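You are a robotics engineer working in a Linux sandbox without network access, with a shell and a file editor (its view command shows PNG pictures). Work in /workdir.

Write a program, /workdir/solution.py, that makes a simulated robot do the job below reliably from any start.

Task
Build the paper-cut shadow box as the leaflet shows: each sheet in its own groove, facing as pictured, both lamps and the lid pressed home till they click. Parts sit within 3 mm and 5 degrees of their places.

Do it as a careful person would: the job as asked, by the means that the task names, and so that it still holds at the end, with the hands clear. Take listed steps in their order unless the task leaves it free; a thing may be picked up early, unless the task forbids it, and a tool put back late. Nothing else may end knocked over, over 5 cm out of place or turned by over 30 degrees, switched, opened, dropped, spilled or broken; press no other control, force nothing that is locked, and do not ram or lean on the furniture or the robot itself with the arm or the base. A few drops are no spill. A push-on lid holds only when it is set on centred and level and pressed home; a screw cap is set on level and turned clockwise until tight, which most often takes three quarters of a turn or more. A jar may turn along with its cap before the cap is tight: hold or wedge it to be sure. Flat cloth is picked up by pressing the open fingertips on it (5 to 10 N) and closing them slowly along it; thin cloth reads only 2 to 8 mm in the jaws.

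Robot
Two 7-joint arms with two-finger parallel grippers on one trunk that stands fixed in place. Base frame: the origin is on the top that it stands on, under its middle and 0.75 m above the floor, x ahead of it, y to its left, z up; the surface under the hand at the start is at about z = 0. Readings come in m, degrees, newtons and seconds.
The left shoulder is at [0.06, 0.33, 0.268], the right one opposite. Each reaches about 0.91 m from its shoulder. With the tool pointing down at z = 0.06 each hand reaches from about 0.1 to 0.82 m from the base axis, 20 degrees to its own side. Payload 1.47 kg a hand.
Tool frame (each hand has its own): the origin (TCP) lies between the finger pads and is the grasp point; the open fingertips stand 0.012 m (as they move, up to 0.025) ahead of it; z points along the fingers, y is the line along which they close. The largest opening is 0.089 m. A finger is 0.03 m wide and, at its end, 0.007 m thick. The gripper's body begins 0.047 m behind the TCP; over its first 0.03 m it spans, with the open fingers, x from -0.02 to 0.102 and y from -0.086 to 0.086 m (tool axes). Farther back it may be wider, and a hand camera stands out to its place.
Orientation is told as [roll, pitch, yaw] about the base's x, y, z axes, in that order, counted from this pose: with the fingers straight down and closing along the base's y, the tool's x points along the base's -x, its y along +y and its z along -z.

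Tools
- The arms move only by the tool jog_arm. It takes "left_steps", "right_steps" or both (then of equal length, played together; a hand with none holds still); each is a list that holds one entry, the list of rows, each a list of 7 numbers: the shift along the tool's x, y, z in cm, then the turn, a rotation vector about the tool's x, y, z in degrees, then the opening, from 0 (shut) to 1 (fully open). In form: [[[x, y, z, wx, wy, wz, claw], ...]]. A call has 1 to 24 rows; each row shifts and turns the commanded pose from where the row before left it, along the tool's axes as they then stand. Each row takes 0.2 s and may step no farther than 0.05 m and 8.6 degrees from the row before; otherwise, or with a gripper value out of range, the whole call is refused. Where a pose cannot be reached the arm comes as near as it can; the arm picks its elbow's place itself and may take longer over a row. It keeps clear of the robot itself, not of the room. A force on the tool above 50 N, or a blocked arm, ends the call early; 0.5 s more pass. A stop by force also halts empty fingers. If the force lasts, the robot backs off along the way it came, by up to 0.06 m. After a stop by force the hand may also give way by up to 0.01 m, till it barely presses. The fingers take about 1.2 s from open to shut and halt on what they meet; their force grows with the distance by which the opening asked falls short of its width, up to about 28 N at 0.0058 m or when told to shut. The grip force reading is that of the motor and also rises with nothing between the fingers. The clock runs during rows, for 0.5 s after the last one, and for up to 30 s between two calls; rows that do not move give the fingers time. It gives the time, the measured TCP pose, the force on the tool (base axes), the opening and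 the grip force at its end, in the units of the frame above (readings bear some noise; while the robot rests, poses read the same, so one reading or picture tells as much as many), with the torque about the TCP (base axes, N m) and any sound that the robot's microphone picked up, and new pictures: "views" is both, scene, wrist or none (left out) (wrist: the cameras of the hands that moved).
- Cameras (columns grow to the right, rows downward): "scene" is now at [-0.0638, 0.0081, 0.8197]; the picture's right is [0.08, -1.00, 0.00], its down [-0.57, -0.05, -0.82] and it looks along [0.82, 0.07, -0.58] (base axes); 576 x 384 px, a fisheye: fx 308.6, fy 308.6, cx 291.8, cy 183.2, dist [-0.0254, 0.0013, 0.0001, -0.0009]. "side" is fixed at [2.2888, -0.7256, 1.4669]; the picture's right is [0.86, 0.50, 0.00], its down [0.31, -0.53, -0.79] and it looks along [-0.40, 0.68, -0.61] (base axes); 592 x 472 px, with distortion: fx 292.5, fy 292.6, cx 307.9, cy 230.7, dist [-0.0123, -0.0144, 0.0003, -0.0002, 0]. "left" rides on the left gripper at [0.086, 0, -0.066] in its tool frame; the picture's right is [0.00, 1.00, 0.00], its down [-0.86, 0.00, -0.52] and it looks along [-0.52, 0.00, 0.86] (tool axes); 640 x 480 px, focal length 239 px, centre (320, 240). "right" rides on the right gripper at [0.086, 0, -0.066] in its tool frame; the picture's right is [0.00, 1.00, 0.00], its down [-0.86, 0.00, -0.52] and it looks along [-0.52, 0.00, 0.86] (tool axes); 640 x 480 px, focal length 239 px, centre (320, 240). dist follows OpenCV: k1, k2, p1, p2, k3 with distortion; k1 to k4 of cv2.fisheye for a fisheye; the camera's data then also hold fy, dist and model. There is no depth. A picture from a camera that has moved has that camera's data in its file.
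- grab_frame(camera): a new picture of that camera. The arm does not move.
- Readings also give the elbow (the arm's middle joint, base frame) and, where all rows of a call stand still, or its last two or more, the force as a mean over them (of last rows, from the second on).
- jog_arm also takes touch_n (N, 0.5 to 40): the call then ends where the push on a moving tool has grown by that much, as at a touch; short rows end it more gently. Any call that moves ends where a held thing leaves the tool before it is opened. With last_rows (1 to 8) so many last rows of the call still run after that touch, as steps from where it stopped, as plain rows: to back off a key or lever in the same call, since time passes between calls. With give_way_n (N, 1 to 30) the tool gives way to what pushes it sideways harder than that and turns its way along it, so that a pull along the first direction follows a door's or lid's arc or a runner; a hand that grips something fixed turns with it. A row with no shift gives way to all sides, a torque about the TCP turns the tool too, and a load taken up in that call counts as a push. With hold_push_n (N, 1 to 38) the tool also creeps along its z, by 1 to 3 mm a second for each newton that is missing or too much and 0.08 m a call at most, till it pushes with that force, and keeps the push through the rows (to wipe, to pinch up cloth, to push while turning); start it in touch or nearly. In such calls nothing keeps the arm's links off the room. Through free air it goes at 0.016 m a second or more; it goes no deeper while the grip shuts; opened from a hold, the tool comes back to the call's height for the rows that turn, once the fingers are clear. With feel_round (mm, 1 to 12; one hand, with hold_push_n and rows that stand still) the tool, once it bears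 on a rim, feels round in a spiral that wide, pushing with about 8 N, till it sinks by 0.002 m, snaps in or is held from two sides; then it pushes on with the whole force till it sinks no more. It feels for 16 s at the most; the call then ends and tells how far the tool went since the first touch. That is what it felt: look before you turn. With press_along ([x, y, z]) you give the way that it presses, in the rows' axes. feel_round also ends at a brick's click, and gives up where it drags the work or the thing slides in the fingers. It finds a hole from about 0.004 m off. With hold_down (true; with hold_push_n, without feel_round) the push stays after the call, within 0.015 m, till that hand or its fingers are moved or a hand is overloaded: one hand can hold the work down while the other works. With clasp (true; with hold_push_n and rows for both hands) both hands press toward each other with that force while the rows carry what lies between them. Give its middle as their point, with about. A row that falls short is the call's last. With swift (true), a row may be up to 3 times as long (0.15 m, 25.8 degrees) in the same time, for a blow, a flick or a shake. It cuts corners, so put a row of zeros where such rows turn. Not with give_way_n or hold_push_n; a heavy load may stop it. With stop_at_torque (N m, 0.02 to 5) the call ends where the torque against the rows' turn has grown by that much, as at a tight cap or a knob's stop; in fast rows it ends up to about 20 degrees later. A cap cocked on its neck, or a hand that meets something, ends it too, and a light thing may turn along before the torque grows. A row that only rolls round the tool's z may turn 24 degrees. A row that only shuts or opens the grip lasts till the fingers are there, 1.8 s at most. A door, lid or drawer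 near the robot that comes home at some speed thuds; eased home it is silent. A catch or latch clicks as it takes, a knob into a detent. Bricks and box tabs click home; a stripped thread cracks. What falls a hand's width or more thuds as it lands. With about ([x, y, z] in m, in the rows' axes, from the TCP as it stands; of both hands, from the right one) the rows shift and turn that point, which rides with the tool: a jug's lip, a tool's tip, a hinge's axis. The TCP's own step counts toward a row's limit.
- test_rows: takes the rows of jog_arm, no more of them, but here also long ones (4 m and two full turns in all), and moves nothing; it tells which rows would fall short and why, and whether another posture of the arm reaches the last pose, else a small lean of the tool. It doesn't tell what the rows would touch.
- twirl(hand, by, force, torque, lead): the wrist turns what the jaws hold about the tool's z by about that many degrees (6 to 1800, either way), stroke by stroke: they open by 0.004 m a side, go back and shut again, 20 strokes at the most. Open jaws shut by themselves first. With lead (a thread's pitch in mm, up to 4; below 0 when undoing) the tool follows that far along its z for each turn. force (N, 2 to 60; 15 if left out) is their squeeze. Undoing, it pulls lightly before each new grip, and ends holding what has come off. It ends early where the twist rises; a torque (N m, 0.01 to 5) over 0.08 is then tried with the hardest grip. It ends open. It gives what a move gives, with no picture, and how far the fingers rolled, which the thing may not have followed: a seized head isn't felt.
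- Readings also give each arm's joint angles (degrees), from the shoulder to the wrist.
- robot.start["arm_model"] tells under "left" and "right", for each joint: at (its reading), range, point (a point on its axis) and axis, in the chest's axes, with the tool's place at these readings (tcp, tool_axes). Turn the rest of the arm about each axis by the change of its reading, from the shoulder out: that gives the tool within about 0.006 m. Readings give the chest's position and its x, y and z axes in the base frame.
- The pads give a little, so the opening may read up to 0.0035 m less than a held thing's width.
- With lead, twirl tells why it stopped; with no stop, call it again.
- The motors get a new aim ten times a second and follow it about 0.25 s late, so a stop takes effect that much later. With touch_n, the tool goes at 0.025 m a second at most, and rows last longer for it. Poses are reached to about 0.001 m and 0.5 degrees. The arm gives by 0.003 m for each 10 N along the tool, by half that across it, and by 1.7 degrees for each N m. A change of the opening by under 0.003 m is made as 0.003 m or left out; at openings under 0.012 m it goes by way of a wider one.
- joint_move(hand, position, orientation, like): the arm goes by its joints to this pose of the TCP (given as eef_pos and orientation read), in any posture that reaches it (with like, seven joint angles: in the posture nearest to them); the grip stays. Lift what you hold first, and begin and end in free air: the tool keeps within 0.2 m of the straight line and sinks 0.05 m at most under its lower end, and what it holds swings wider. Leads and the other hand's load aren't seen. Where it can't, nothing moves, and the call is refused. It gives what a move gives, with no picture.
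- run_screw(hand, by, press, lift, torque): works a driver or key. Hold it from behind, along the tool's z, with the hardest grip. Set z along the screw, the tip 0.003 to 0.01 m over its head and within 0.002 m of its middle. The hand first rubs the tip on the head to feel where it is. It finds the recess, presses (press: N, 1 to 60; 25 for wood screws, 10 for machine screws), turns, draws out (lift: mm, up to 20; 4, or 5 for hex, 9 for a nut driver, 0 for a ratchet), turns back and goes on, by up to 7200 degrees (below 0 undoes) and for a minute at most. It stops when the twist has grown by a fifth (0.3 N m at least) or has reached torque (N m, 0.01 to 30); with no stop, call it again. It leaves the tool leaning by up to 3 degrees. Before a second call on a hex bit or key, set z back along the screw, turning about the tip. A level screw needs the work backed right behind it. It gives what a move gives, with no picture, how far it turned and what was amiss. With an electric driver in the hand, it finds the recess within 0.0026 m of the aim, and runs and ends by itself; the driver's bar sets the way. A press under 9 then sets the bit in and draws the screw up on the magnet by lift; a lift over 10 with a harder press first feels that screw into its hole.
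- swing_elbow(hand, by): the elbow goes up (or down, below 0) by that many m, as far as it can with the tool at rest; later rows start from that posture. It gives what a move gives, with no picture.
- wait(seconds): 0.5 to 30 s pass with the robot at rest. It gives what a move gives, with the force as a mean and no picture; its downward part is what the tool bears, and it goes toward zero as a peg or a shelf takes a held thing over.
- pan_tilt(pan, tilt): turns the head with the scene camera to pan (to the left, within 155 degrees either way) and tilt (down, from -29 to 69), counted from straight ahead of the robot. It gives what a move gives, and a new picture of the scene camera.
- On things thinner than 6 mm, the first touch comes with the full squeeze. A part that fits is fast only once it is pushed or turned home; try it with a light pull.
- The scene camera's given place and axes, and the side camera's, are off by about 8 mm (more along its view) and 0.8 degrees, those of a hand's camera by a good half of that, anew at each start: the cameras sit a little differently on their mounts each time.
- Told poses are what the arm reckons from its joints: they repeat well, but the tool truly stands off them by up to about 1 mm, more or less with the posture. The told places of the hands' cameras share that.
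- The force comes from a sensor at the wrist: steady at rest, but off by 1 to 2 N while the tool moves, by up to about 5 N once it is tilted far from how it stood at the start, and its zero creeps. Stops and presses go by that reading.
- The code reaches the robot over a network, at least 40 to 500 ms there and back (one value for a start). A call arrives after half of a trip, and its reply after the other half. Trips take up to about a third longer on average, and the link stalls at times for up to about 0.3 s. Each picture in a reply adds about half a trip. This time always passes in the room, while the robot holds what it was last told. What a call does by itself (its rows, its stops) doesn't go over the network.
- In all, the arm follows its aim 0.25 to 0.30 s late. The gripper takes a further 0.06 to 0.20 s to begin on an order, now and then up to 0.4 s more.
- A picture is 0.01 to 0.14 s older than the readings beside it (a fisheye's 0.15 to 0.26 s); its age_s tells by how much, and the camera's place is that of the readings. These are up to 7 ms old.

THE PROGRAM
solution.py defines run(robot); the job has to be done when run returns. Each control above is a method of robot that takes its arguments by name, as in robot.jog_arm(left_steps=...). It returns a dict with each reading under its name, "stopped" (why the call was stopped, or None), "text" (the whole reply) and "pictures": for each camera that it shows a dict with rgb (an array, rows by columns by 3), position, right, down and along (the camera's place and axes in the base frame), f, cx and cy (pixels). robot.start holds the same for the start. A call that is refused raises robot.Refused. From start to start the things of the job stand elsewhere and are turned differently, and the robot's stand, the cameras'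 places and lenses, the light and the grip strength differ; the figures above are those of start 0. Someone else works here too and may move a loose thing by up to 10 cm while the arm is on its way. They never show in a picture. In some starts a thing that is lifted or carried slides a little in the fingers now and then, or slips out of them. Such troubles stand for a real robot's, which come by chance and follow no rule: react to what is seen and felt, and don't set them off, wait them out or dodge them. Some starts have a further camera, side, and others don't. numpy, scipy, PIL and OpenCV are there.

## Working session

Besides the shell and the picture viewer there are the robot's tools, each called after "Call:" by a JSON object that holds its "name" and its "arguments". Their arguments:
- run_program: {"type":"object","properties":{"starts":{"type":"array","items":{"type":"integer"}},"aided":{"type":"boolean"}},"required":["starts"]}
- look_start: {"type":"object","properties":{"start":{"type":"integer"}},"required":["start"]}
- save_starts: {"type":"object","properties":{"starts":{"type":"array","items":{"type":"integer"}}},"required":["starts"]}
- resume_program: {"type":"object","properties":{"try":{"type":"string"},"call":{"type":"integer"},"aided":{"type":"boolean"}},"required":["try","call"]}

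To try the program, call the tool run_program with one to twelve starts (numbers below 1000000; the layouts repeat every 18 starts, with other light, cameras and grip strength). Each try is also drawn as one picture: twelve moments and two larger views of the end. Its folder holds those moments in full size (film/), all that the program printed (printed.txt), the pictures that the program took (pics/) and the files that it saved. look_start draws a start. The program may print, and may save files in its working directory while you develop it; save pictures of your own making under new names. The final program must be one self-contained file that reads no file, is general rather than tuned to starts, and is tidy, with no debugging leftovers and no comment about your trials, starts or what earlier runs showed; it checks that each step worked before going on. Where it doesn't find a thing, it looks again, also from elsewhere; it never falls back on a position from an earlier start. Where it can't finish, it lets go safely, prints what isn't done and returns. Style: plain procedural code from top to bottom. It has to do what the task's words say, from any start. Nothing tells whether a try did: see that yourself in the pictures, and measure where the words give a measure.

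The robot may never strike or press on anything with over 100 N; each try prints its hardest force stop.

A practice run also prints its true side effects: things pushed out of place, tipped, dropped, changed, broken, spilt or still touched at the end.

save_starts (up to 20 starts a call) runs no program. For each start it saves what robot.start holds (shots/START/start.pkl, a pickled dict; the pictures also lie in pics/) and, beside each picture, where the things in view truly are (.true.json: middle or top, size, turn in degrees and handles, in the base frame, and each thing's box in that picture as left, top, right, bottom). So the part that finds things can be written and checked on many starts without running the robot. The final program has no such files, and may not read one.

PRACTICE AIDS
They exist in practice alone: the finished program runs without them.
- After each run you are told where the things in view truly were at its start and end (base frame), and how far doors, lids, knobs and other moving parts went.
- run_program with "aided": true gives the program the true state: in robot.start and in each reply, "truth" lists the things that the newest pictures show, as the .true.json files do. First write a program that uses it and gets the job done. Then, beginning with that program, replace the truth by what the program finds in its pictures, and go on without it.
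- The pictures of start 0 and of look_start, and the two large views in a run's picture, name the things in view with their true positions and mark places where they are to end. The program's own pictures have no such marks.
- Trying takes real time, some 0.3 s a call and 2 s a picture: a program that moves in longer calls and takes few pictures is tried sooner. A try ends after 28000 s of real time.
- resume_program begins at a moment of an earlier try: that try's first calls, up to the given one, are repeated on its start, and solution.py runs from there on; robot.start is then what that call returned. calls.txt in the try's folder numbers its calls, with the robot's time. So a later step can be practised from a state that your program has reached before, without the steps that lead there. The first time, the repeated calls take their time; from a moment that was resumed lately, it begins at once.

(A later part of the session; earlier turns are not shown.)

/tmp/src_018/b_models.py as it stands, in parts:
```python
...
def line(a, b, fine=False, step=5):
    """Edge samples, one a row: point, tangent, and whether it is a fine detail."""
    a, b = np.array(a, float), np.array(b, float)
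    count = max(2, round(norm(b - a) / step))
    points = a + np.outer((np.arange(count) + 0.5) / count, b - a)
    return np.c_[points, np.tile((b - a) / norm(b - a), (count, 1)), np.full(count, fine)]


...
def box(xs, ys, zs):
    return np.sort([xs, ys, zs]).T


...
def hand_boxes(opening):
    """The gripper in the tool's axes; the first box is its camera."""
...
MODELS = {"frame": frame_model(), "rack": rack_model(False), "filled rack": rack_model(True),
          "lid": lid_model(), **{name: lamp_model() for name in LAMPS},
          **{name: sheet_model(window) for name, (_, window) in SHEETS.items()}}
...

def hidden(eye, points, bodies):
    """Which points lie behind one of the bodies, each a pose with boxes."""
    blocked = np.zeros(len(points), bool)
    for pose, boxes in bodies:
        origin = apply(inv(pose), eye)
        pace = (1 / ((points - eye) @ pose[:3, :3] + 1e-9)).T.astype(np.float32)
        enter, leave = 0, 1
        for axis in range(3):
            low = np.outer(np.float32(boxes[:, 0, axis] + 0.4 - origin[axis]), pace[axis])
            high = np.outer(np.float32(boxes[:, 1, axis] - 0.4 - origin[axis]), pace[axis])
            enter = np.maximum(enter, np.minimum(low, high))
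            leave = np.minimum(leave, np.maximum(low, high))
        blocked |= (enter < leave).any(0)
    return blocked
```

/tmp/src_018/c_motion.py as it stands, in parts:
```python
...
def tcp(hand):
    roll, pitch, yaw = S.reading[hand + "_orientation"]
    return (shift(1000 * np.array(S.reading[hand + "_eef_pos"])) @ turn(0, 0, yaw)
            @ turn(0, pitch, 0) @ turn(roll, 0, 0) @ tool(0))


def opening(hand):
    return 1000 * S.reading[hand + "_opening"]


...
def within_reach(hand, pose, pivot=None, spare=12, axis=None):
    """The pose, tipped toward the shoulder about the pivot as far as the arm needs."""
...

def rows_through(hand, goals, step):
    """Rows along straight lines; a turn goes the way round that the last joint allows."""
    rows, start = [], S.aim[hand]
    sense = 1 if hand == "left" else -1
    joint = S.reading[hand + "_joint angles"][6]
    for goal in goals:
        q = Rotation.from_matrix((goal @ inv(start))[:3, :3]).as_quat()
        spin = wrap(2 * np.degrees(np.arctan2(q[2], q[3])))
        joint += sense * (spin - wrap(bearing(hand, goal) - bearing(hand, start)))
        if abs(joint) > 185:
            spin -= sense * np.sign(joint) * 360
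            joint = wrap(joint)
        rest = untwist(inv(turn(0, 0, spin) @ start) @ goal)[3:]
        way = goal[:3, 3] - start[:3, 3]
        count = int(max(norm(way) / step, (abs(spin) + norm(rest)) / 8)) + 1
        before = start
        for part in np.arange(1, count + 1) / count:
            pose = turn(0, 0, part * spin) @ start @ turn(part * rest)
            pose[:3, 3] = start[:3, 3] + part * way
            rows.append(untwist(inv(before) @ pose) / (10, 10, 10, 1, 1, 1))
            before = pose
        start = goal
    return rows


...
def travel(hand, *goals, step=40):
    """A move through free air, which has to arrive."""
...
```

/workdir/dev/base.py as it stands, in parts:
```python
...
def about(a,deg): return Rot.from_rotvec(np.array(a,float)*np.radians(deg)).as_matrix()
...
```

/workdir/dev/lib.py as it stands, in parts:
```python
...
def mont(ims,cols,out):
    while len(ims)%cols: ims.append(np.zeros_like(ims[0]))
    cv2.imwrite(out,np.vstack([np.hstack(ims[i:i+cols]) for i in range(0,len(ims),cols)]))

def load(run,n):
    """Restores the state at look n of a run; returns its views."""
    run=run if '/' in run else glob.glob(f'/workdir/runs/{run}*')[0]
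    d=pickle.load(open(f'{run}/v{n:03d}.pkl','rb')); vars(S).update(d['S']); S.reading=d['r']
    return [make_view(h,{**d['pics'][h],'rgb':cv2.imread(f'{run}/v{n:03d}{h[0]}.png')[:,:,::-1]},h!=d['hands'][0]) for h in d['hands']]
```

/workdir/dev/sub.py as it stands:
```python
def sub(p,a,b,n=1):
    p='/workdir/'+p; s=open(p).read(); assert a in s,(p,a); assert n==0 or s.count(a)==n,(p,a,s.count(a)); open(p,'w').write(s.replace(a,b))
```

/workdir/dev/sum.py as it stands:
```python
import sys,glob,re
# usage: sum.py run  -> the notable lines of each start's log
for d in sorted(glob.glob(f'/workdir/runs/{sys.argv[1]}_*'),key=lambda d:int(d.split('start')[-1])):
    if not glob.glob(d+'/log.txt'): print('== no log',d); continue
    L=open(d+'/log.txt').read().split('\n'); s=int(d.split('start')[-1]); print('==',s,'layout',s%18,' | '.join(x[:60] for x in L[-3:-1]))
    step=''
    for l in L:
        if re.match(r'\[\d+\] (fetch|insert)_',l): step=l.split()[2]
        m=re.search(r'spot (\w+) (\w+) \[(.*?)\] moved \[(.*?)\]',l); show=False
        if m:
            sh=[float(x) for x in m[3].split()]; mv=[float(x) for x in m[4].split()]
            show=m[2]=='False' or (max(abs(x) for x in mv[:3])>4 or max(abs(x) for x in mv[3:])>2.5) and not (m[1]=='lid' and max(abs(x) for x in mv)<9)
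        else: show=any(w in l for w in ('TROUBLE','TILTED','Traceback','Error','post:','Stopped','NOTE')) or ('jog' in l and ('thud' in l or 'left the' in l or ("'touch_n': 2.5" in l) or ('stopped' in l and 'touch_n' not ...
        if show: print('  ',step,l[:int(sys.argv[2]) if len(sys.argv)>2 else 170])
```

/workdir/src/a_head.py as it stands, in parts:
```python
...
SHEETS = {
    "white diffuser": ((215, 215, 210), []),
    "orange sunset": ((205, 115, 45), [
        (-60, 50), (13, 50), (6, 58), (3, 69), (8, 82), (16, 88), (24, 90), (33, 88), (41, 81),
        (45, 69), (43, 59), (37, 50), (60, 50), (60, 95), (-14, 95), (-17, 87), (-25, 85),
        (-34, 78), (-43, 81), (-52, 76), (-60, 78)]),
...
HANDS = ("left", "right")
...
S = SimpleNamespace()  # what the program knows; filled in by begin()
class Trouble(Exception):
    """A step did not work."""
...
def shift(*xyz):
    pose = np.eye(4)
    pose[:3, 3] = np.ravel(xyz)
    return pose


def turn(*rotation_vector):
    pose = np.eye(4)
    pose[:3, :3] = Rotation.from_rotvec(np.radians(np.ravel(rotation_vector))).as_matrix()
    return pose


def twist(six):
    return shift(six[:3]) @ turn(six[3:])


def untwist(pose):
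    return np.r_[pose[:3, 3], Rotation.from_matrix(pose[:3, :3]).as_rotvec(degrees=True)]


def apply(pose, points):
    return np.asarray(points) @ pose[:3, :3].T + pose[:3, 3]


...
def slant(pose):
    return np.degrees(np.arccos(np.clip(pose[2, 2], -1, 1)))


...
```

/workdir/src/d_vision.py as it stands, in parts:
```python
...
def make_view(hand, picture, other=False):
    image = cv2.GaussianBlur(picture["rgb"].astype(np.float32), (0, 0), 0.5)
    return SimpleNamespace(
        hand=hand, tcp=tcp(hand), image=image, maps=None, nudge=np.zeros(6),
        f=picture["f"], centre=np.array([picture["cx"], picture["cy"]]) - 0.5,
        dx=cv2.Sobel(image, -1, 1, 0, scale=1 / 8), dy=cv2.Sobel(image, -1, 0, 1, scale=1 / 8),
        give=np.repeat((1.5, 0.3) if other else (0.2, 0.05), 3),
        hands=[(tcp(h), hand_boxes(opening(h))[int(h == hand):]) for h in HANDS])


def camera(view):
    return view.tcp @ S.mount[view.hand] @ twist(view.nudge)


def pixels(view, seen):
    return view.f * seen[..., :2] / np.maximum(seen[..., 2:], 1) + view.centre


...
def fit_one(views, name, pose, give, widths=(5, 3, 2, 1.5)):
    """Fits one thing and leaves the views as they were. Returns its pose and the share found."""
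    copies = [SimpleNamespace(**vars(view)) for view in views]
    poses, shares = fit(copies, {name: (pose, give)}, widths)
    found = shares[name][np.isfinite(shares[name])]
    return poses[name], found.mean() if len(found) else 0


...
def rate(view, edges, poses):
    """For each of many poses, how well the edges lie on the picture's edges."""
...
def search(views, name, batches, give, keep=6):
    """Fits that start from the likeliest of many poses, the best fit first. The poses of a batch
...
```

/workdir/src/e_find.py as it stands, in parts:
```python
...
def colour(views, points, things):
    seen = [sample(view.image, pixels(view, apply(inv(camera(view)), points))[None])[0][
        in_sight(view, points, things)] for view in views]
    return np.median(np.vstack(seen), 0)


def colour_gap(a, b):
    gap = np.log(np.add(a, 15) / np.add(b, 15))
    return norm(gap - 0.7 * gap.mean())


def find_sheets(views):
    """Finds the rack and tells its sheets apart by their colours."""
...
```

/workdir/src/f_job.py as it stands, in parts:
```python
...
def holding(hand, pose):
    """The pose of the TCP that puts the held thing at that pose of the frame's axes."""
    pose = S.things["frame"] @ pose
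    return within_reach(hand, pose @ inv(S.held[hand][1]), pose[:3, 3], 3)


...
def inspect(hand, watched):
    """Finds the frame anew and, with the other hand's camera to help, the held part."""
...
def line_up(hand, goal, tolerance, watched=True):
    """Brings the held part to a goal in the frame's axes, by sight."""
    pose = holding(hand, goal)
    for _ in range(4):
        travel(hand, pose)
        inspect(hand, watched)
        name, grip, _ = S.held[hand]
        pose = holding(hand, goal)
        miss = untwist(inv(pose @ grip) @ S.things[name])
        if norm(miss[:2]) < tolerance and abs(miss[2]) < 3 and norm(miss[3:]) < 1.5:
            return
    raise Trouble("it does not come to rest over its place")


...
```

```bash
cd /workdir && python dev/sum.py 020 190 | grep -v "Traceback\|KeyError" | cut -c1-200 | grep -A22 "== 0"; grep -h "NOTE" runs/020_*/log.txt | cut -c1-130; python - <<'E'
import pickle,glob,numpy as np
for f in sorted(glob.glob('/workdir/runs/020_start0/v*.pkl'))[14:]:
    d=pickle.load(open(f,'rb')); r=d['r']; print(f[-8:],round(r['clock']),d['hands'][0],np.round(r['right_eef_pos'],2),np.round(r['right_orientation']),np.round(r['right_joint angles']),np.round(r['right_elbow'],2))
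E
```

```text
== 0 layout 0 <run_path>.Trouble: the green hill would not go in | rss 310 cpu 19
    [100] NOTE dropped white diffuser 9 10 [-19.8   0.2 131.7  -0.1  -0.2   0. ]
    [130] NOTE [([0.59, 0.044, 0.152], 94.0, 39, [0.064, 0.24])]
    [148] NOTE dropped orange sunset 3 7 [ -6.   -1.1 131.8  -0.2  -0.2  -0.3]
    [172] NOTE [([0.602, -0.221, 0.081], -123.0, 121, [0.011, 0.152])]
    [191] NOTE dropped purple mountain 3 8 [  6.4 -37.1 132.7   0.   -0.2  -0.1]
    [214] NOTE [([0.634, -0.109, 0.096], 107.0, 10, [0.034, 0.158])]
   green [242]   v31 spot frame False [44. 61.] moved [ 0. -0.  0.  0.  0.  0.] 0.5s
   green [242]   TROUBLE in insert_sheet : the frame is not where it was
   green [280]   NOTE found frame in frame axes [ 0.  0. -0.  0.  0.  0.]
   green [288]   jog r {} [ 479.7 -367.7  328.6] F [0.4, 0.4, 0.3] T [-0.07, 0.05, -0.01] op 2.5 ['the right forearm leant on something, up to 29 N', 'stops so far: 1', 'stopped in row 2 (right hand)
   green [288]   TROUBLE in insert_sheet : the arm was stopped on its way
   green [290]   jog r {} [ 480.1 -366.1  330.3] F [0.6, 0.1, 0.3] T [-0.04, 0.07, -0.02] op 2.5 ['the right forearm leant on something, up to 40 N', 'stops so far: 2', 'stopped in row 1 (right hand)
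   green [290]   TROUBLE in insert_sheet : the arm was stopped on its way
   green [292]   jog r {} [ 480.3 -364.5  332.4] F [0.3, 0.6, 0.3] T [-0.08, 0.04, -0.01] op 2.5 ['the right forearm leant on something, up to 52 N', 'hardest press of base, trunk or arm so far: 40 N
   green [292]   TROUBLE in insert_sheet : the arm was stopped on its way
   green [295]   jog r {} [ 469.5 -338.5  327.4] F [0.3, 0.2, 0.2] T [-0.02, 0.04, -0.01] op 2.5 ['the right forearm leant on something, up to 61 N', 'hardest press of base, trunk or arm so far: 45 N
   green [295]   TROUBLE in insert_sheet : the arm was stopped on its way
   green [297]   jog r {} [ 465.6 -326.9  324.2] F [5.7, 1.0, -3.1] T [0.47, -0.39, 0.14] op 3.2 ['the right forearm leant on something, up to 72 N', 'hardest press of base, trunk or arm so far: 64 N
   green [297]   TROUBLE in insert_sheet : the arm was stopped on its way
   green [299]   jog r {} [ 454.4 -303.8  309.8] F [1.6, -0.9, -1.2] T [-0.1, 0.03, 0.01] op 2.5 ['hardest press of base, trunk or arm so far: 64 N', 'stops so far: 6, the hardest at 59 N', 'stopped 
   green [299]   TROUBLE in insert_sheet : the arm was stopped on its way
   green [302]   jog r {} [ 443.5 -277.2  298. ] F [2.3, 0.9, 0.1] T [-0.35, 0.03, -0.15] op 2.5 ['hardest press of base, trunk or arm so far: 64 N', 'stops so far: 7, the hardest at 59 N', 'stopped 
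[100] NOTE dropped white diffuser 9 10 [-19.8   0.2 131.7  -0.1  -0.2   0. ]
[130] NOTE [([0.59, 0.044, 0.152], 94.0, 39, [0.064, 0.24])]
[148] NOTE dropped orange sunset 3 7 [ -6.   -1.1 131.8  -0.2  -0.2  -0.3]
[172] NOTE [([0.602, -0.221, 0.081], -123.0, 121, [0.011, 0.152])]
[191] NOTE dropped purple mountain 3 8 [  6.4 -37.1 132.7   0.   -0.2  -0.1]
[214] NOTE [([0.634, -0.109, 0.096], 107.0, 10, [0.034, 0.158])]
[280]   NOTE found frame in frame axes [ 0.  0. -0.  0.  0.  0.]
[141] NOTE dropped orange sunset 1 7 [ -6.4 -73.7 132.9  -0.2   0.1  -0.1]
[166] NOTE [([0.563, -0.147, 0.067], 93.0, 2, [0.012, 0.122])]
[184] NOTE dropped purple mountain 4 8 [  7.   -0.9 132.1  -0.2   0.   -0.1]
[210] NOTE [([0.656, -0.381, 0.001], -170.0, 90, [0.0, 0.003])]
[228] NOTE dropped green hill 6 10 [ 19.7  -0.6 131.8  -0.2   0.   -0.3]
[252] NOTE [([0.576, -0.228, 0.092], -105.0, 137, [0.01, 0.174])]
[269] NOTE dropped blue boat 2 9 [  31.9 -110.8  134.2   -0.2    0.1   -0.1]
[292] NOTE [([0.67, -0.168, 0.043], 88.0, 90, [0.042, 0.044])]
[309] NOTE dropped black fir 3 9 [ 46.4 -73.5 134.1   0.1  -0.2   0.1]
[336] NOTE [([0.595, -0.186, 0.094], 69.0, 52, [0.01, 0.177])]
[188] NOTE dropped green hill 5 10 [ 19.  -36.2 132.9  -0.1  -0.2   0. ]
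[212] NOTE [([0.541, -0.205, 0.096], 95.0, 0, [0.041, 0.152])]
[231] NOTE dropped blue boat 3 9 [ 32.  -73.1 133.    0.    0.2  -0.1]
[254] NOTE [([0.519, -0.282, 0.068], 93.0, 46, [0.011, 0.126])]
[271] NOTE dropped black fir 3 9 [ 45.3 -73.6 132.9  -0.    0.    0.1]
[295] NOTE [([0.529, -0.293, 0.084], 48.0, 67, [0.011, 0.157])]
[161] NOTE dropped orange sunset 0 7 [  -7.  -110.6  134.3   -0.1    0.2    0. ]
[191] NOTE [([0.618, -0.236, 0.083], 93.0, 15, [0.011, 0.155])]
[211] NOTE dropped purple mountain 3 8 [  6.7 -36.9 132.6   0.    0.1  -0.1]
[237] NOTE [([0.625, -0.155, 0.096], 95.0, 0, [0.041, 0.152])]
[334] NOTE dropped black fir 7 9 [ 45.6   0.1 132.7   0.1   0.   -0.2]
[363] NOTE [([0.653, 0.013, 0.096], 3.0, 90, [0.024, 0.168])]
    try: _fa(hand,name); _log('  NOTE found',name,'in frame axes',untwist(inv(S.things['frame'])@S.things[name]))
[183] NOTE dropped green hill 5 9 [ 19.8  -0.9 131.7  -0.2   0.2  -0.4]
[211] NOTE [([0.599, -0.23, 0.096], -86.0, 146, [0.01, 0.182])]
[228] NOTE dropped blue boat 1 9 [  32.1 -148.   134.3   -0.2   -0.1    0. ]
[250] NOTE [([0.651, -0.167, 0.067], 92.0, 1, [0.012, 0.122])]
[267] NOTE dropped black fir 2 9 [  45.8 -111.2  134.2   -0.2   -0.1   -0.1]
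[289] NOTE [([0.599, -0.169, 0.085], 87.0, 22, [0.011, 0.159])]
[218] NOTE dropped blue boat 3 9 [ 31.9 -74.7 133.4  -0.1   0.1  -0.1]
[242] NOTE [([0.649, -0.234, 0.081], 90.0, 22, [0.011, 0.152])]
[259] NOTE dropped black fir 7 9 [ 44.4   0.4 131.9   0.   -0.    0.1]
[282] NOTE [([0.654, 0.012, 0.096], -2.0, 90, [0.024, 0.168])]
    try: _fa(hand,name); _log('  NOTE found',name,'in frame axes',untwist(inv(S.things['frame'])@S.things[name]))
[200] NOTE dropped green hill 8 9 [ 17.9   0.5 131.   -0.2  -0.2   0.2]
[225] NOTE [([0.629, -0.05, 0.154], 94.0, 34, [0.067, 0.24])]
[151] NOTE dropped purple mountain 1 8 [   7.  -110.6  133.6   -0.3    0.1    0. ]
[179] NOTE [([0.559, -0.235, 0.071], 103.0, 45, [0.011, 0.13])]
[195] NOTE dropped green hill 0 10 [  19.1 -220.1  135.7   -0.1    0.2    0.2]
[217] NOTE [([0.508, -0.238, 0.096], 93.0, 10, [0.042, 0.15])]
[236] NOTE dropped blue boat 5 9 [ 31.4   0.1 131.3   0.    0.1   0.1]
[259] NOTE [([0.6, -0.131, 0.185], 94.0, 7, [0.121, 0.248])]
v015.pkl 89 right [ 0.44 -0.21  0.19] [ -0.  25. -87.] [ -23.  -12.   27.  137.   36.   58. -110.] [ 0.06 -0.3   0.56]
v016.pkl 111 right [ 0.59 -0.15  0.23] [ -0.  50. -90.] [ -28.   19.   34.  108.   46.   62. -111.] [ 0.19 -0.37  0.53]
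v017.pkl 117 right [0.56 0.08 0.32] [  6.  -5. -91.] [ 29.  41.  28.  47. -26.  95. -41.] [ 0.25 -0.2   0.46]
v018.pkl 126 right [ 0.64 -0.05  0.3 ] [24.  7. 11.] [   7.   45.   21.   46.   10.   93. -166.] [ 0.3  -0.28  0.44]
v019.pkl 130 right [0.5  0.05 0.3 ] [ -0. -20.   0.] [  26.   10.   22.   98.  -21.   60. -124.] [ 0.14 -0.27  0.55]
v020.pkl 139 right [ 0.58 -0.2   0.19] [ -0.  25. -87.] [  -1.   14.    6.  109.   28.   59. -103.] [ 0.18 -0.33  0.54]
v021.pkl 156 right [ 0.6  -0.15  0.23] [ -0.  50. -90.] [  -7.   19.   10.  103.   52.   67. -113.] [ 0.2  -0.34  0.53]
v022.pkl 161 right [0.57 0.07 0.32] [  7.  -5. -91.] [ 36.  40.  11.  46. -16.  93. -45.] [ 0.24 -0.19  0.46]
v023.pkl 167 right [ 0.65 -0.05  0.3 ] [24.  6. 11.] [   4.   46.   29.   45.    4.   92. -165.] [ 0.3  -0.29  0.44]
v024.pkl 172 right [0.51 0.05 0.31] [  0. -20.   0.] [  19.   12.   29.   96.  -23.   61. -124.] [ 0.15 -0.27  0.55]
v025.pkl 180 right [ 0.67 -0.2   0.19] [ -0.  25. -87.] [ -8.  32.  16.  84.  19.  65. -96.] [ 0.26 -0.34  0.49]
v026.pkl 199 right [ 0.62 -0.18  0.23] [ -0.  50. -90.] [ -18.   22.   19.  100.   47.   68. -112.] [ 0.22 -0.36  0.52]
v027.pkl 204 right [0.59 0.04 0.32] [  7.  -6. -91.] [ 31.  41.  17.  46. -20.  94. -47.] [ 0.25 -0.2   0.46]
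v028.pkl 210 right [ 0.66 -0.08  0.3 ] [21.  6. 10.] [  -0.   47.   36.   44.   -4.   94. -163.] [ 0.3  -0.3   0.44]
v029.pkl 214 right [0.53 0.01 0.31] [  0. -20.  -0.] [   6.   10.   38.  100.  -23.   59. -128.] [ 0.15 -0.29  0.55]
v030.pkl 228 right [ 0.49 -0.21  0.19] [ -0.  25. -87.] [ -14.   -2.   19.  129.   31.   57. -106.] [ 0.1  -0.32  0.56]
v031.pkl 242 right [0.63 0.04 0.26] [  0.  25. -87.] [ 12.  36.  22.  69.  11.  66. -68.] [ 0.26 -0.27  0.48]
v032.pkl 250 left [ 0.48 -0.37  0.33] [  0.   0. -90.] [-12. -11.   6. 112.   1.  79. -96.] [ 0.06 -0.32  0.57]
v033.pkl 257 left [ 0.48 -0.37  0.33] [  0.   0. -90.] [-12. -11.   6. 112.   1.  79. -96.] [ 0.06 -0.32  0.57]
v034.pkl 264 left [ 0.48 -0.37  0.33] [  0.   0. -90.] [-12. -11.   6. 112.   1.  79. -96.] [ 0.06 -0.32  0.57]
v035.pkl 273 left [ 0.48 -0.37  0.33] [  0.   0. -90.] [-12. -11.   6. 112.   1.  79. -96.] [ 0.06 -0.32  0.57]
v036.pkl 280 left [ 0.48 -0.37  0.33] [  0.   0. -90.] [-12. -11.   6. 112.   1.  79. -96.] [ 0.06 -0.32  0.57]
```

View /workdir/runs/020_start0/film.png

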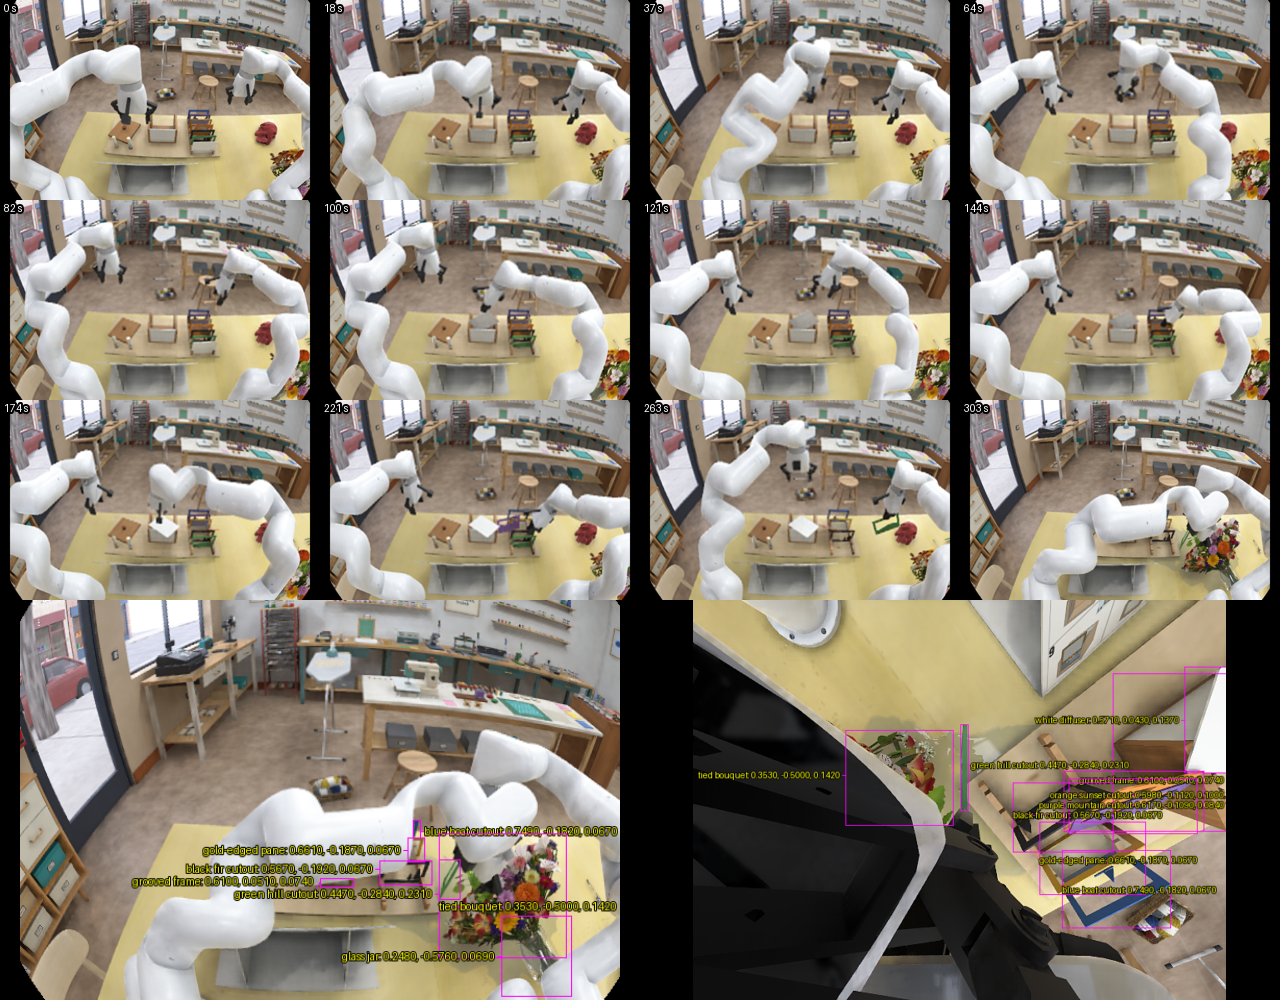

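```bash
cd /workdir && python - <<'E'
import sys; sys.path.insert(0,'dev')
from sub import sub
sub('src/c_motion.py','''        rest = untwist(inv(turn(0, 0, spin) @ start) @ goal)[3:]
        way = goal[:3, 3] - start[:3, 3]
        count = int(max(norm(way) / step, (abs(spin) + norm(rest)) / 8)) + 1
        before = start
        for part in np.arange(1, count + 1) / count:
            pose = turn(0, 0, part * spin) @ start @ turn(part * rest)
            pose[:3, 3] = start[:3, 3] + part * way
            rows.append(untwist(inv(before) @ pose) / (10, 10, 10, 1, 1, 1))
            before = pose
        start = goal
    return rows
''','''        rest = untwist(inv(turn(0, 0, spin) @ start) @ goal)[3:]
        before, stages = start, int(abs(spin) / 30) + 1
        for part in np.arange(1, stages + 1) / stages:
            pose = turn(0, 0, part * spin) @ start @ turn(part * rest)
            pose[:3, 3] = start[:3, 3] + part * (goal - start)[:3, 3]
            pose = within_reach(hand, pose) if part < 1 else pose
            rows += straight_rows(before, pose, step)
            before = pose
        start = goal
    return rows
''')
sub('src/c_motion.py','''def rows_through(''','''def straight_rows(start, goal, step):
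    way = untwist(inv(start) @ goal)
    count = int(max(norm(way[:3]) / step, norm(way[3:]) / 8)) + 1
    return [untwist(inv(twist(way * i / count)) @ twist(way * (i + 1) / count)) / (10, 10, 10, 1, 1, 1)
            for i in range(count)]


def rows_through(''')
sub('src/f_job.py','''    pose = holding(hand, goal)
    for _ in range(4):
        travel(hand, pose)
        inspect(hand, watched)
        name, grip, _ = S.held[hand]
        pose = holding(hand, goal)
        miss = untwist(inv(pose @ grip) @ S.things[name])
        if norm(miss[:2]) < tolerance and abs(miss[2]) < 3 and norm(miss[3:]) < 1.5:
            return
    raise Trouble("it does not come to rest over its place")
''','''    for _ in range(4):
        travel(hand, holding(hand, goal))
        inspect(hand, watched)
        name, grip, _ = S.held[hand]
        miss = untwist(inv(holding(hand, goal) @ grip) @ S.things[name])
        if norm(miss[:2]) < tolerance and abs(miss[2]) < 3 and norm(miss[3:]) < 1.5:
            return
''')
sub('src/b_models.py','''def hidden(''','''def depth_in(points, bodies):
    """How deep each point lies in the bodies, each a pose with boxes; below zero if outside."""
    depth = np.full(points.shape[:-1], -np.inf)
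    for pose, boxes in bodies:
        own = apply(inv(pose), points)
        for low, high in boxes:
            depth = np.maximum(depth, np.minimum(own - low, high - own).min(-1))
    return depth


def hidden(''')
open('src/d_vision.py','a').write('''def segments(view):
    """The picture's longer straight edges, each as its two ends."""
    found = {}
    for channel in cv2.split(np.uint8(np.clip(view.image, 0, 255))):
        ends = cv2.createLineSegmentDetector().detect(channel)[0].reshape(-1, 2, 2)
        found.update({tuple(np.sort(pair.ravel() // 6)): pair for pair in ends
                      if norm(pair[0] - pair[1]) > 25})
    return found.values()


def loose_lines(views, about, known):
    """Lines in space near a place that all views show and that belong to no known thing."""
    unit, heights = line((0, 0, 0), (0, 1, 0), step=0.1), np.arange(0, 265, 4.0)
    bodies = [(pose, MODELS[name].boxes) for name, pose in known.items()]
    lines, scores = [], []
    for view in views:
        eye = camera(view)
        for ends in segments(view):
            rays = np.c_[(ends - view.centre) / view.f, (1, 1)] @ eye[:3, :3].T
            a, b = (eye[:3, 3] + np.outer((heights - eye[2, 3]) / min(ray[2], -1e-3), ray) for ray in rays)
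            a, b = np.repeat(a, len(heights), 0), np.tile(b, (len(heights), 1))
            length = norm(b - a, axis=1)
            near = (length > 30) & (length < 190) & (norm((a + b)[:, :2] / 2 - about[:2, 3], axis=1) < 330)
            if near.any():
                spans = np.tile(np.eye(4), (near.sum(), 1, 1))
                spans[:, :3, 1], spans[:, :3, 3] = (b - a)[near], a[near]
                rating = sum(rate(other, unit, spans) for other in views if other is not view)
                lines.append((a[near][rating.argmax()], b[near][rating.argmax()]))
                scores.append(rating.max() * length[near][rating.argmax()] ** 0.3)
    lines = np.array(lines)[np.argsort(scores)[::-1]]
    return lines[depth_in(lines.mean(1), bodies) < -3][:200]


def rectangles(views, lines, width, height):
    """The likeliest rectangles with a side on one of the lines; each lies across its x axis."""
    corners = np.array([(0, -1, -1), (0, 1, -1), (0, 1, 1), (0, -1, 1)]) * (0, width / 2, height / 2)
    rim = np.vstack([line(corners[i - 1], corners[i], step=12) for i in range(4)])
    swings = np.array([turn(0, angle, 0) for angle in range(0, 360, 4)])
    found = []
    for a, b in lines:
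        along, length = (b - a) / norm(b - a), norm(b - a)
        start = shift(a) @ turn(Rotation.align_vectors(along, (0, 1, 0))[0].as_rotvec(degrees=True))
        poses = np.vstack([start @ swings @ shift(0, y, other / 2) @ turn(quarter, 0, 0)
                           for side, other, quarter in ((width, height, 0), (height, width, 90))
                           for y in (side / 2, length / 2, length - side / 2)])
        rating = sum(rate(view, rim, poses) for view in views)
        found += [(rating[i], poses[i]) for i in np.argsort(-rating)[:3]]
    picks = []
    for _, pose in sorted(found, key=lambda entry: -entry[0]):
        if all(norm((pose - pick)[:3, 3]) > 5 or abs(pose[:3, 0] @ pick[:3, 0]) < 0.995 for pick in picks):
            picks.append(pose)
    return picks[:14]


''')
E
cat > dev/t_fall.py <<'E'
from lib import *
def cases():
    for d in sorted(glob.glob('/workdir/runs/020_*')):
        if os.path.exists(d+'/drops.json'):
            for c in json.load(open(d+'/drops.json')): yield d,c
def getviews(d,a,b):
    vs=[]
    for n in range(a,b+1): vs+=load(d,n)
    return vs
if __name__=='__main__':
  for k,(d,c) in enumerate(cases()):
    vs=getviews(d,*c['views']); name=c['name']; last=S.things.pop(name); t=time.process_time()
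    L=loose_lines(vs,last,S.things); t1=time.process_time(); R=rectangles(vs,L,144,110); t2=time.process_time()
    tc=np.array(c['truth'][0]['centre'])*1000
    dist=[round(norm(r[:3,3]-tc)) for r in R]
    print(k,d[-8:],name.split()[0],c['truth'][0]['tilt'],len(L),f'{t1-t:.1f} {t2-t1:.1f}',dist)
E
cd dev && python t_fall.py
```

```text
0 0_start0 white 39 200 6.2 1.0 [87, 156, 164, 183, 186, 131, 174, 158, 188, 158, 207, 169, 181, 3]
1 0_start0 orange 121 200 6.2 1.0 [270, 300, 314, 399, 364, 415, 294, 378, 315, 295, 290, 334, 392, 316]
2 0_start0 purple 10 200 6.3 1.1 [168, 176, 169, 300, 298, 162, 286, 303, 271, 272, 258, 164, 226, 327]
3 _start10 orange 2 200 6.4 0.9 [277, 274, 298, 333, 250, 274, 311, 190, 255, 364, 233, 3, 233, 254]
4 _start10 purple 90 200 5.2 1.0 [422, 453, 443, 436, 408, 499, 552, 566, 426, 470, 509, 494, 475, 420]
5 _start10 green 137 200 5.5 1.1 [419, 314, 434, 369, 384, 437, 465, 454, 316, 225, 488, 334, 347, 338]
6 _start10 blue 90 200 5.6 0.9 [1, 6, 1, 6, 201, 8, 226, 198, 4, 5, 174, 185, 209, 10]
7 _start10 black 52 200 5.6 0.9 [349, 353, 366, 62, 389, 334, 365, 292, 271, 249, 219, 65, 163, 58]
8 _start14 green 0 200 5.0 0.9 [242, 233, 216, 182, 257, 234, 191, 225, 262, 180, 267, 218, 237, 271]
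9 _start14 blue 46 200 4.8 0.9 [1, 334, 316, 5, 356, 291, 268, 185, 283, 265, 275, 278, 253, 41]
10 _start14 black 67 200 5.3 1.0 [349, 299, 337, 343, 188, 116, 360, 316, 325, 277, 174, 341, 304, 290]
11 0_start2 orange 15 200 6.1 1.0 [96, 3, 4, 4, 323, 235, 382, 346, 365, 286, 323, 295, 293, 315]
12 0_start2 purple 0 200 6.8 1.0 [334, 307, 264, 342, 291, 336, 306, 266, 80, 280, 312, 86, 282, 210]
13 0_start2 black 90 200 5.8 1.1 [225, 224, 196, 175, 238, 175, 189, 189, 222, 219, 235, 227, 182, 212]
14 0_start4 green 146 200 5.8 1.1 [420, 341, 421, 376, 348, 352, 421, 328, 377, 336, 392, 329, 294, 319]
15 0_start4 blue 1 200 5.5 1.0 [88, 135, 209, 87, 89, 200, 82, 119, 205, 186, 122, 81, 6, 197]
16 0_start4 black 22 200 5.4 1.0 [265, 240, 260, 249, 1, 214, 213, 245, 244, 314, 151, 231, 270, 254]
17 0_start6 blue 22 200 4.8 1.0 [2, 366, 351, 281, 378, 264, 6, 281, 288, 389, 295, 3, 195, 226]
18 0_start6 black 90 200 5.1 1.0 [208, 208, 215, 172, 224, 216, 223, 225, 188, 171, 247, 240, 245, 215]
19 0_start7 green 34 200 5.9 1.0 [245, 204, 194, 251, 210, 198, 184, 239, 250, 265, 247, 251, 269, 219]
20 0_start8 purple 45 200 6.1 1.0 [2, 279, 299, 278, 4, 272, 301, 285, 298, 295, 6, 170, 232, 356]
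21 0_start8 green 10 200 4.7 0.9 [323, 2, 351, 326, 320, 353, 341, 356, 324, 346, 344, 61, 64, 323]
22 0_start8 blue 7 200 6.0 1.0 [1, 203, 200, 181, 343, 6, 17, 10, 353, 6, 5, 195, 250, 169]
```

```bash
cd /workdir/dev && cat > /tmp/t.py <<'E'
from t_fall import *
C=list(cases()); ims=[]
for k in (1,5,7,13):
    d,c=C[k]; vs=getviews(d,*c['views']); col=np.array(SHEETS[c['name']][0])
    row=[]
    for v in (vs[0],vs[3]):
        g=np.log((v.image+15)/(col+15)); gap=norm(g-0.7*g.mean(2,keepdims=True),axis=2)
        tc=pixels(v,apply(inv(camera(v)),np.array(c['truth'][0]['centre'])*1000)).astype(int); x,y=np.clip(tc-(160,120),0,(320,240))
        row+= [np.uint8(v.image[y:y+240,x:x+320,::-1]),cv2.cvtColor(np.uint8(255*np.exp(-(gap/.35)**2))[y:y+240,x:x+320],8)]
    ims+=row
mont(ims,4,'/workdir/view/a.png')
E
PYTHONPATH=. python /tmp/t.py
```

```text
Traceback (most recent call last):
  File "/tmp/t.py", line 1, in <module>
    from t_fall import *
  File "/workdir/dev/t_fall.py", line 1, in <module>
    from lib import *
  File "/workdir/dev/lib.py", line 1, in <module>
    import sys,json,pickle,glob,time,os,cv2,numpy as np
ModuleNotFoundError: No module named 'cv2'
```

View /workdir/view/a.png

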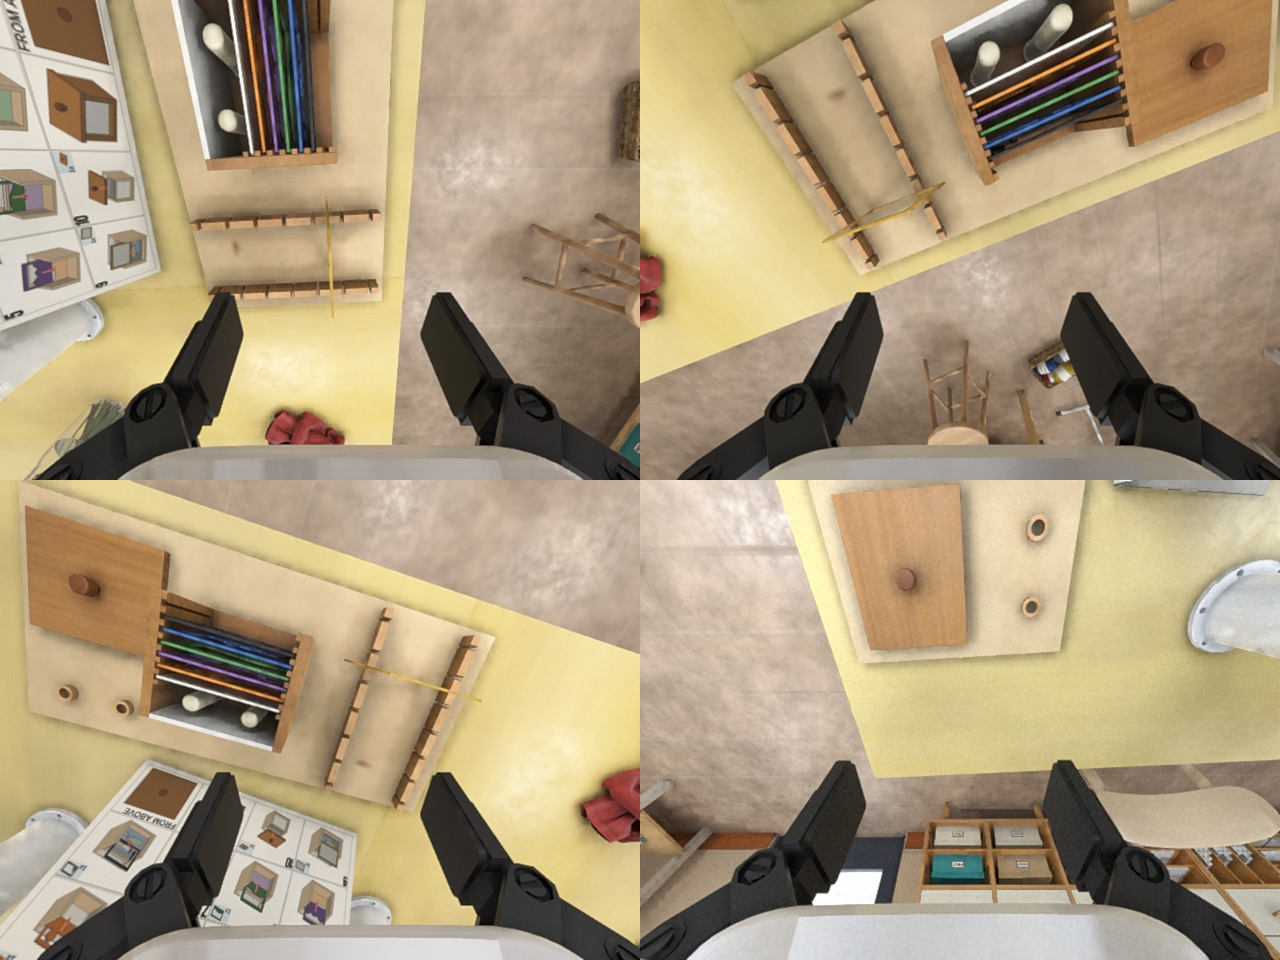

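```bash
cd /workdir/dev && cp /tmp/t.py t.py && python t.py
```

```text
(no output)
```

View /workdir/view/a.png

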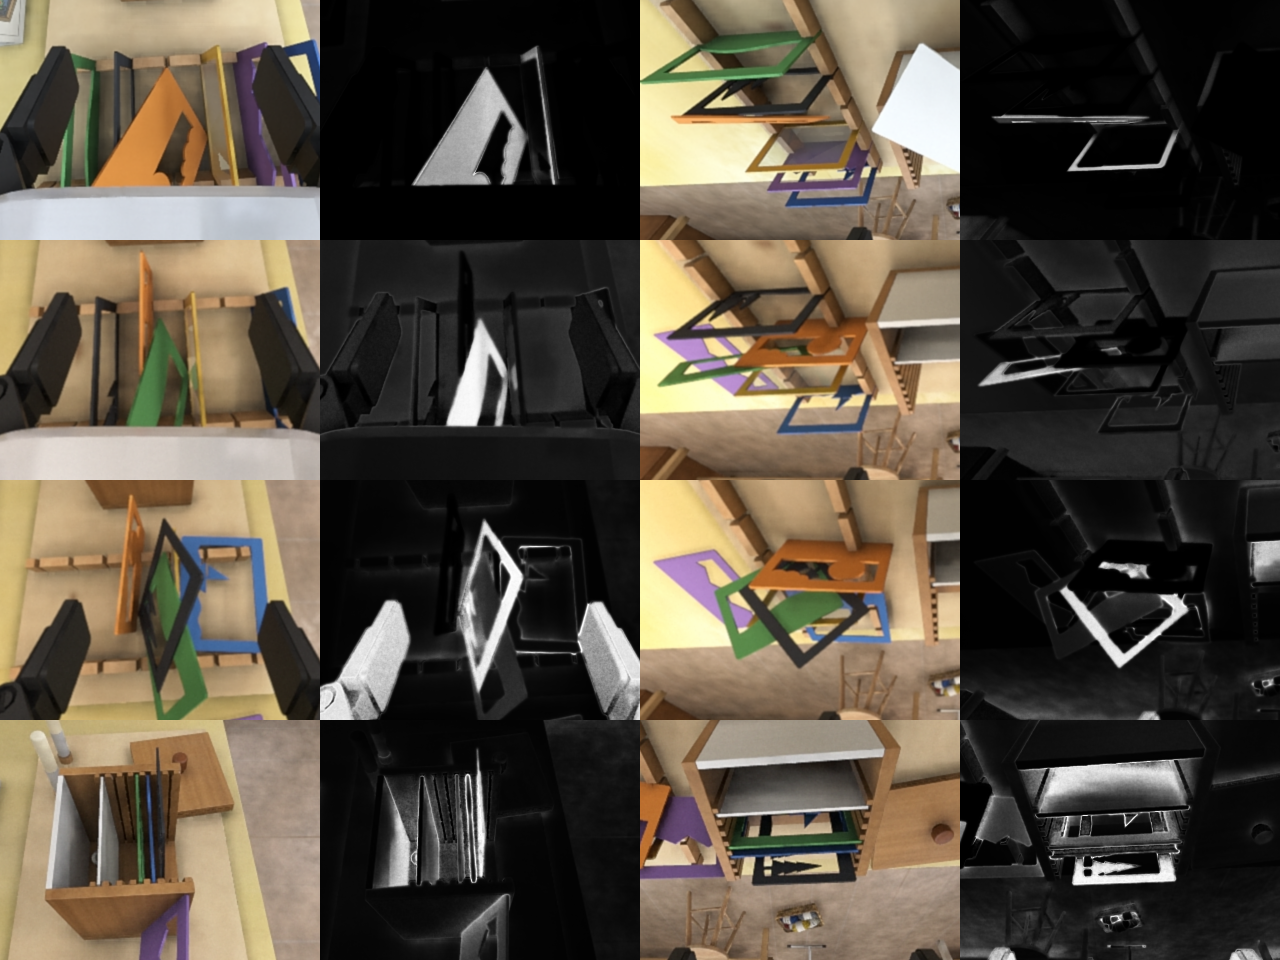

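```bash
cd /workdir && python - <<'E'
import sys; sys.path.insert(0,'dev')
from sub import sub
sub('src/d_vision.py','''    image = cv2.GaussianBlur(picture["rgb"].astype(np.float32), (0, 0), 0.5)
    return SimpleNamespace(
        hand=hand, tcp=tcp(hand), image=image, maps=None, nudge=np.zeros(6),
        f=picture["f"], centre=np.array([picture["cx"], picture["cy"]]) - 0.5,
        dx=cv2.Sobel(image, -1, 1, 0, scale=1 / 8), dy=cv2.Sobel(image, -1, 0, 1, scale=1 / 8),
        give=np.repeat((1.5, 0.3) if other else (0.2, 0.05), 3),
        hands=[(tcp(h), hand_boxes(opening(h))[int(h == hand):]) for h in HANDS])
''','''    view = SimpleNamespace(
        hand=hand, tcp=tcp(hand), nudge=np.zeros(6),
        f=picture["f"], centre=np.array([picture["cx"], picture["cy"]]) - 0.5,
        give=np.repeat((1.5, 0.3) if other else (0.2, 0.05), 3),
        hands=[(tcp(h), hand_boxes(opening(h))[int(h == hand):]) for h in HANDS])
    return showing(view, picture["rgb"])


def showing(view, image):
    image = cv2.GaussianBlur(np.float32(image), (0, 0), 0.5)
    dx, dy = (np.atleast_3d(cv2.Sobel(image, -1, *order, scale=1 / 8)) for order in ((1, 0), (0, 1)))
    return SimpleNamespace(**{**vars(view), "image": image, "dx": dx, "dy": dy, "maps": None})


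def colour_gap(a, b):
    gap = np.log(np.add(a, 15) / np.add(b, 15))
    return norm(gap - 0.7 * gap.mean(-1, keepdims=True), axis=-1)


def tinted(view, known):
    """The view with a picture that is bright only where it shows that colour."""
    return showing(view, 60 * np.exp(-(colour_gap(view.image, known) / 0.35) ** 2))
''')
sub('src/e_find.py','''def colour_gap(a, b):
    gap = np.log(np.add(a, 15) / np.add(b, 15))
    return norm(gap - 0.7 * gap.mean())


''','')
sub('src/d_vision.py','''    found = {}
    for channel in cv2.split(np.uint8(np.clip(view.image, 0, 255))):
        ends = cv2.createLineSegmentDetector().detect(channel)[0].reshape(-1, 2, 2)
        found.update({tuple(np.sort(pair.ravel() // 6)): pair for pair in ends
                      if norm(pair[0] - pair[1]) > 25})
    return found.values()
''','''    found = cv2.createLineSegmentDetector().detect(np.uint8(2 * view.image))[0]
    return [] if found is None else [ends for ends in found.reshape(-1, 2, 2) if norm(ends[0] - ends[1]) > 20]
''')
sub('src/d_vision.py','''    lines = np.array(lines)[np.argsort(scores)[::-1]]
    return lines[depth_in(lines.mean(1), bodies) < -3][:200]''','''    lines = np.reshape(lines, (-1, 2, 3))[np.argsort(scores)[::-1]]
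    return lines[depth_in(lines.mean(1), bodies) < -3][:120]''')
sub('src/d_vision.py','''(norm((a + b)[:, :2] / 2 - about[:2, 3], axis=1) < 330)''','''(depth_in((a + b) / 2, [region]) > 0)''')
sub('src/d_vision.py','''def loose_lines(views, about, known):''','''def loose_lines(views, region, known):''')
E
cat > dev/t.py <<'E'
from t_fall import *
def locate(vs,name):
    tv=[tinted(v,SHEETS[name][0]) for v in vs]
    region=(S.things['frame'],np.array([box((-220,260),(-560,300),(-15,260))]))
    L=loose_lines(tv,region,S.things); R=rectangles(tv,L,144,110)
    poses=[r@turn(0,0,a)@turn(b,0,0)@shift(0,0,-55) for r in R for a in (0,180) for b in (0,180)]
    return L,R,search(tv,name,[p[None] for p in poses],(10,10,10,8,8,8),10),tv
if __name__=='__main__':
  for k,(d,c) in enumerate(cases()):
    vs=getviews(d,*c['views']); name=c['name']; last=S.things.pop(name); t=time.process_time()
    L,R,F,tv=locate(vs,name)
    tc=np.array(c['truth'][0]['centre'])*1000
    print(k,name.split()[0],c['truth'][0]['tilt'],len(L),f'{time.process_time()-t:.1f}',min(round(norm(r[:3,3]-tc)) for r in R),[(round(norm(apply(p,(0,0,55))-tc)),round(slant(p)),round(100*s),round(100*fit_one(vs,name,p,(5,)*6,(2,1.5))[1])) for p,s in F[:4]])
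E
cd dev; python t.py
```

```text
Traceback (most recent call last):
  File "/workdir/dev/t.py", line 11, in <module>
    L,R,F,tv=locate(vs,name)
             ~~~~~~^^^^^^^^^
  File "/workdir/dev/t.py", line 7, in locate
    return L,R,search(tv,name,[p[None] for p in poses],(10,10,10,8,8,8),10),tv
               ~~~~~~^^^^^^^^^^^^^^^^^^^^^^^^^^^^^^^^^^^^^^^^^^^^^^^^^^^^^^
  File "main", line 692, in search
  File "main", line 621, in fit_one
  File "main", line 593, in fit
  File "main", line 565, in edge_errors
  File "main", line 550, in nearest_edges
ValueError: operands could not be broadcast together with shapes (28,26) (29,) 
```

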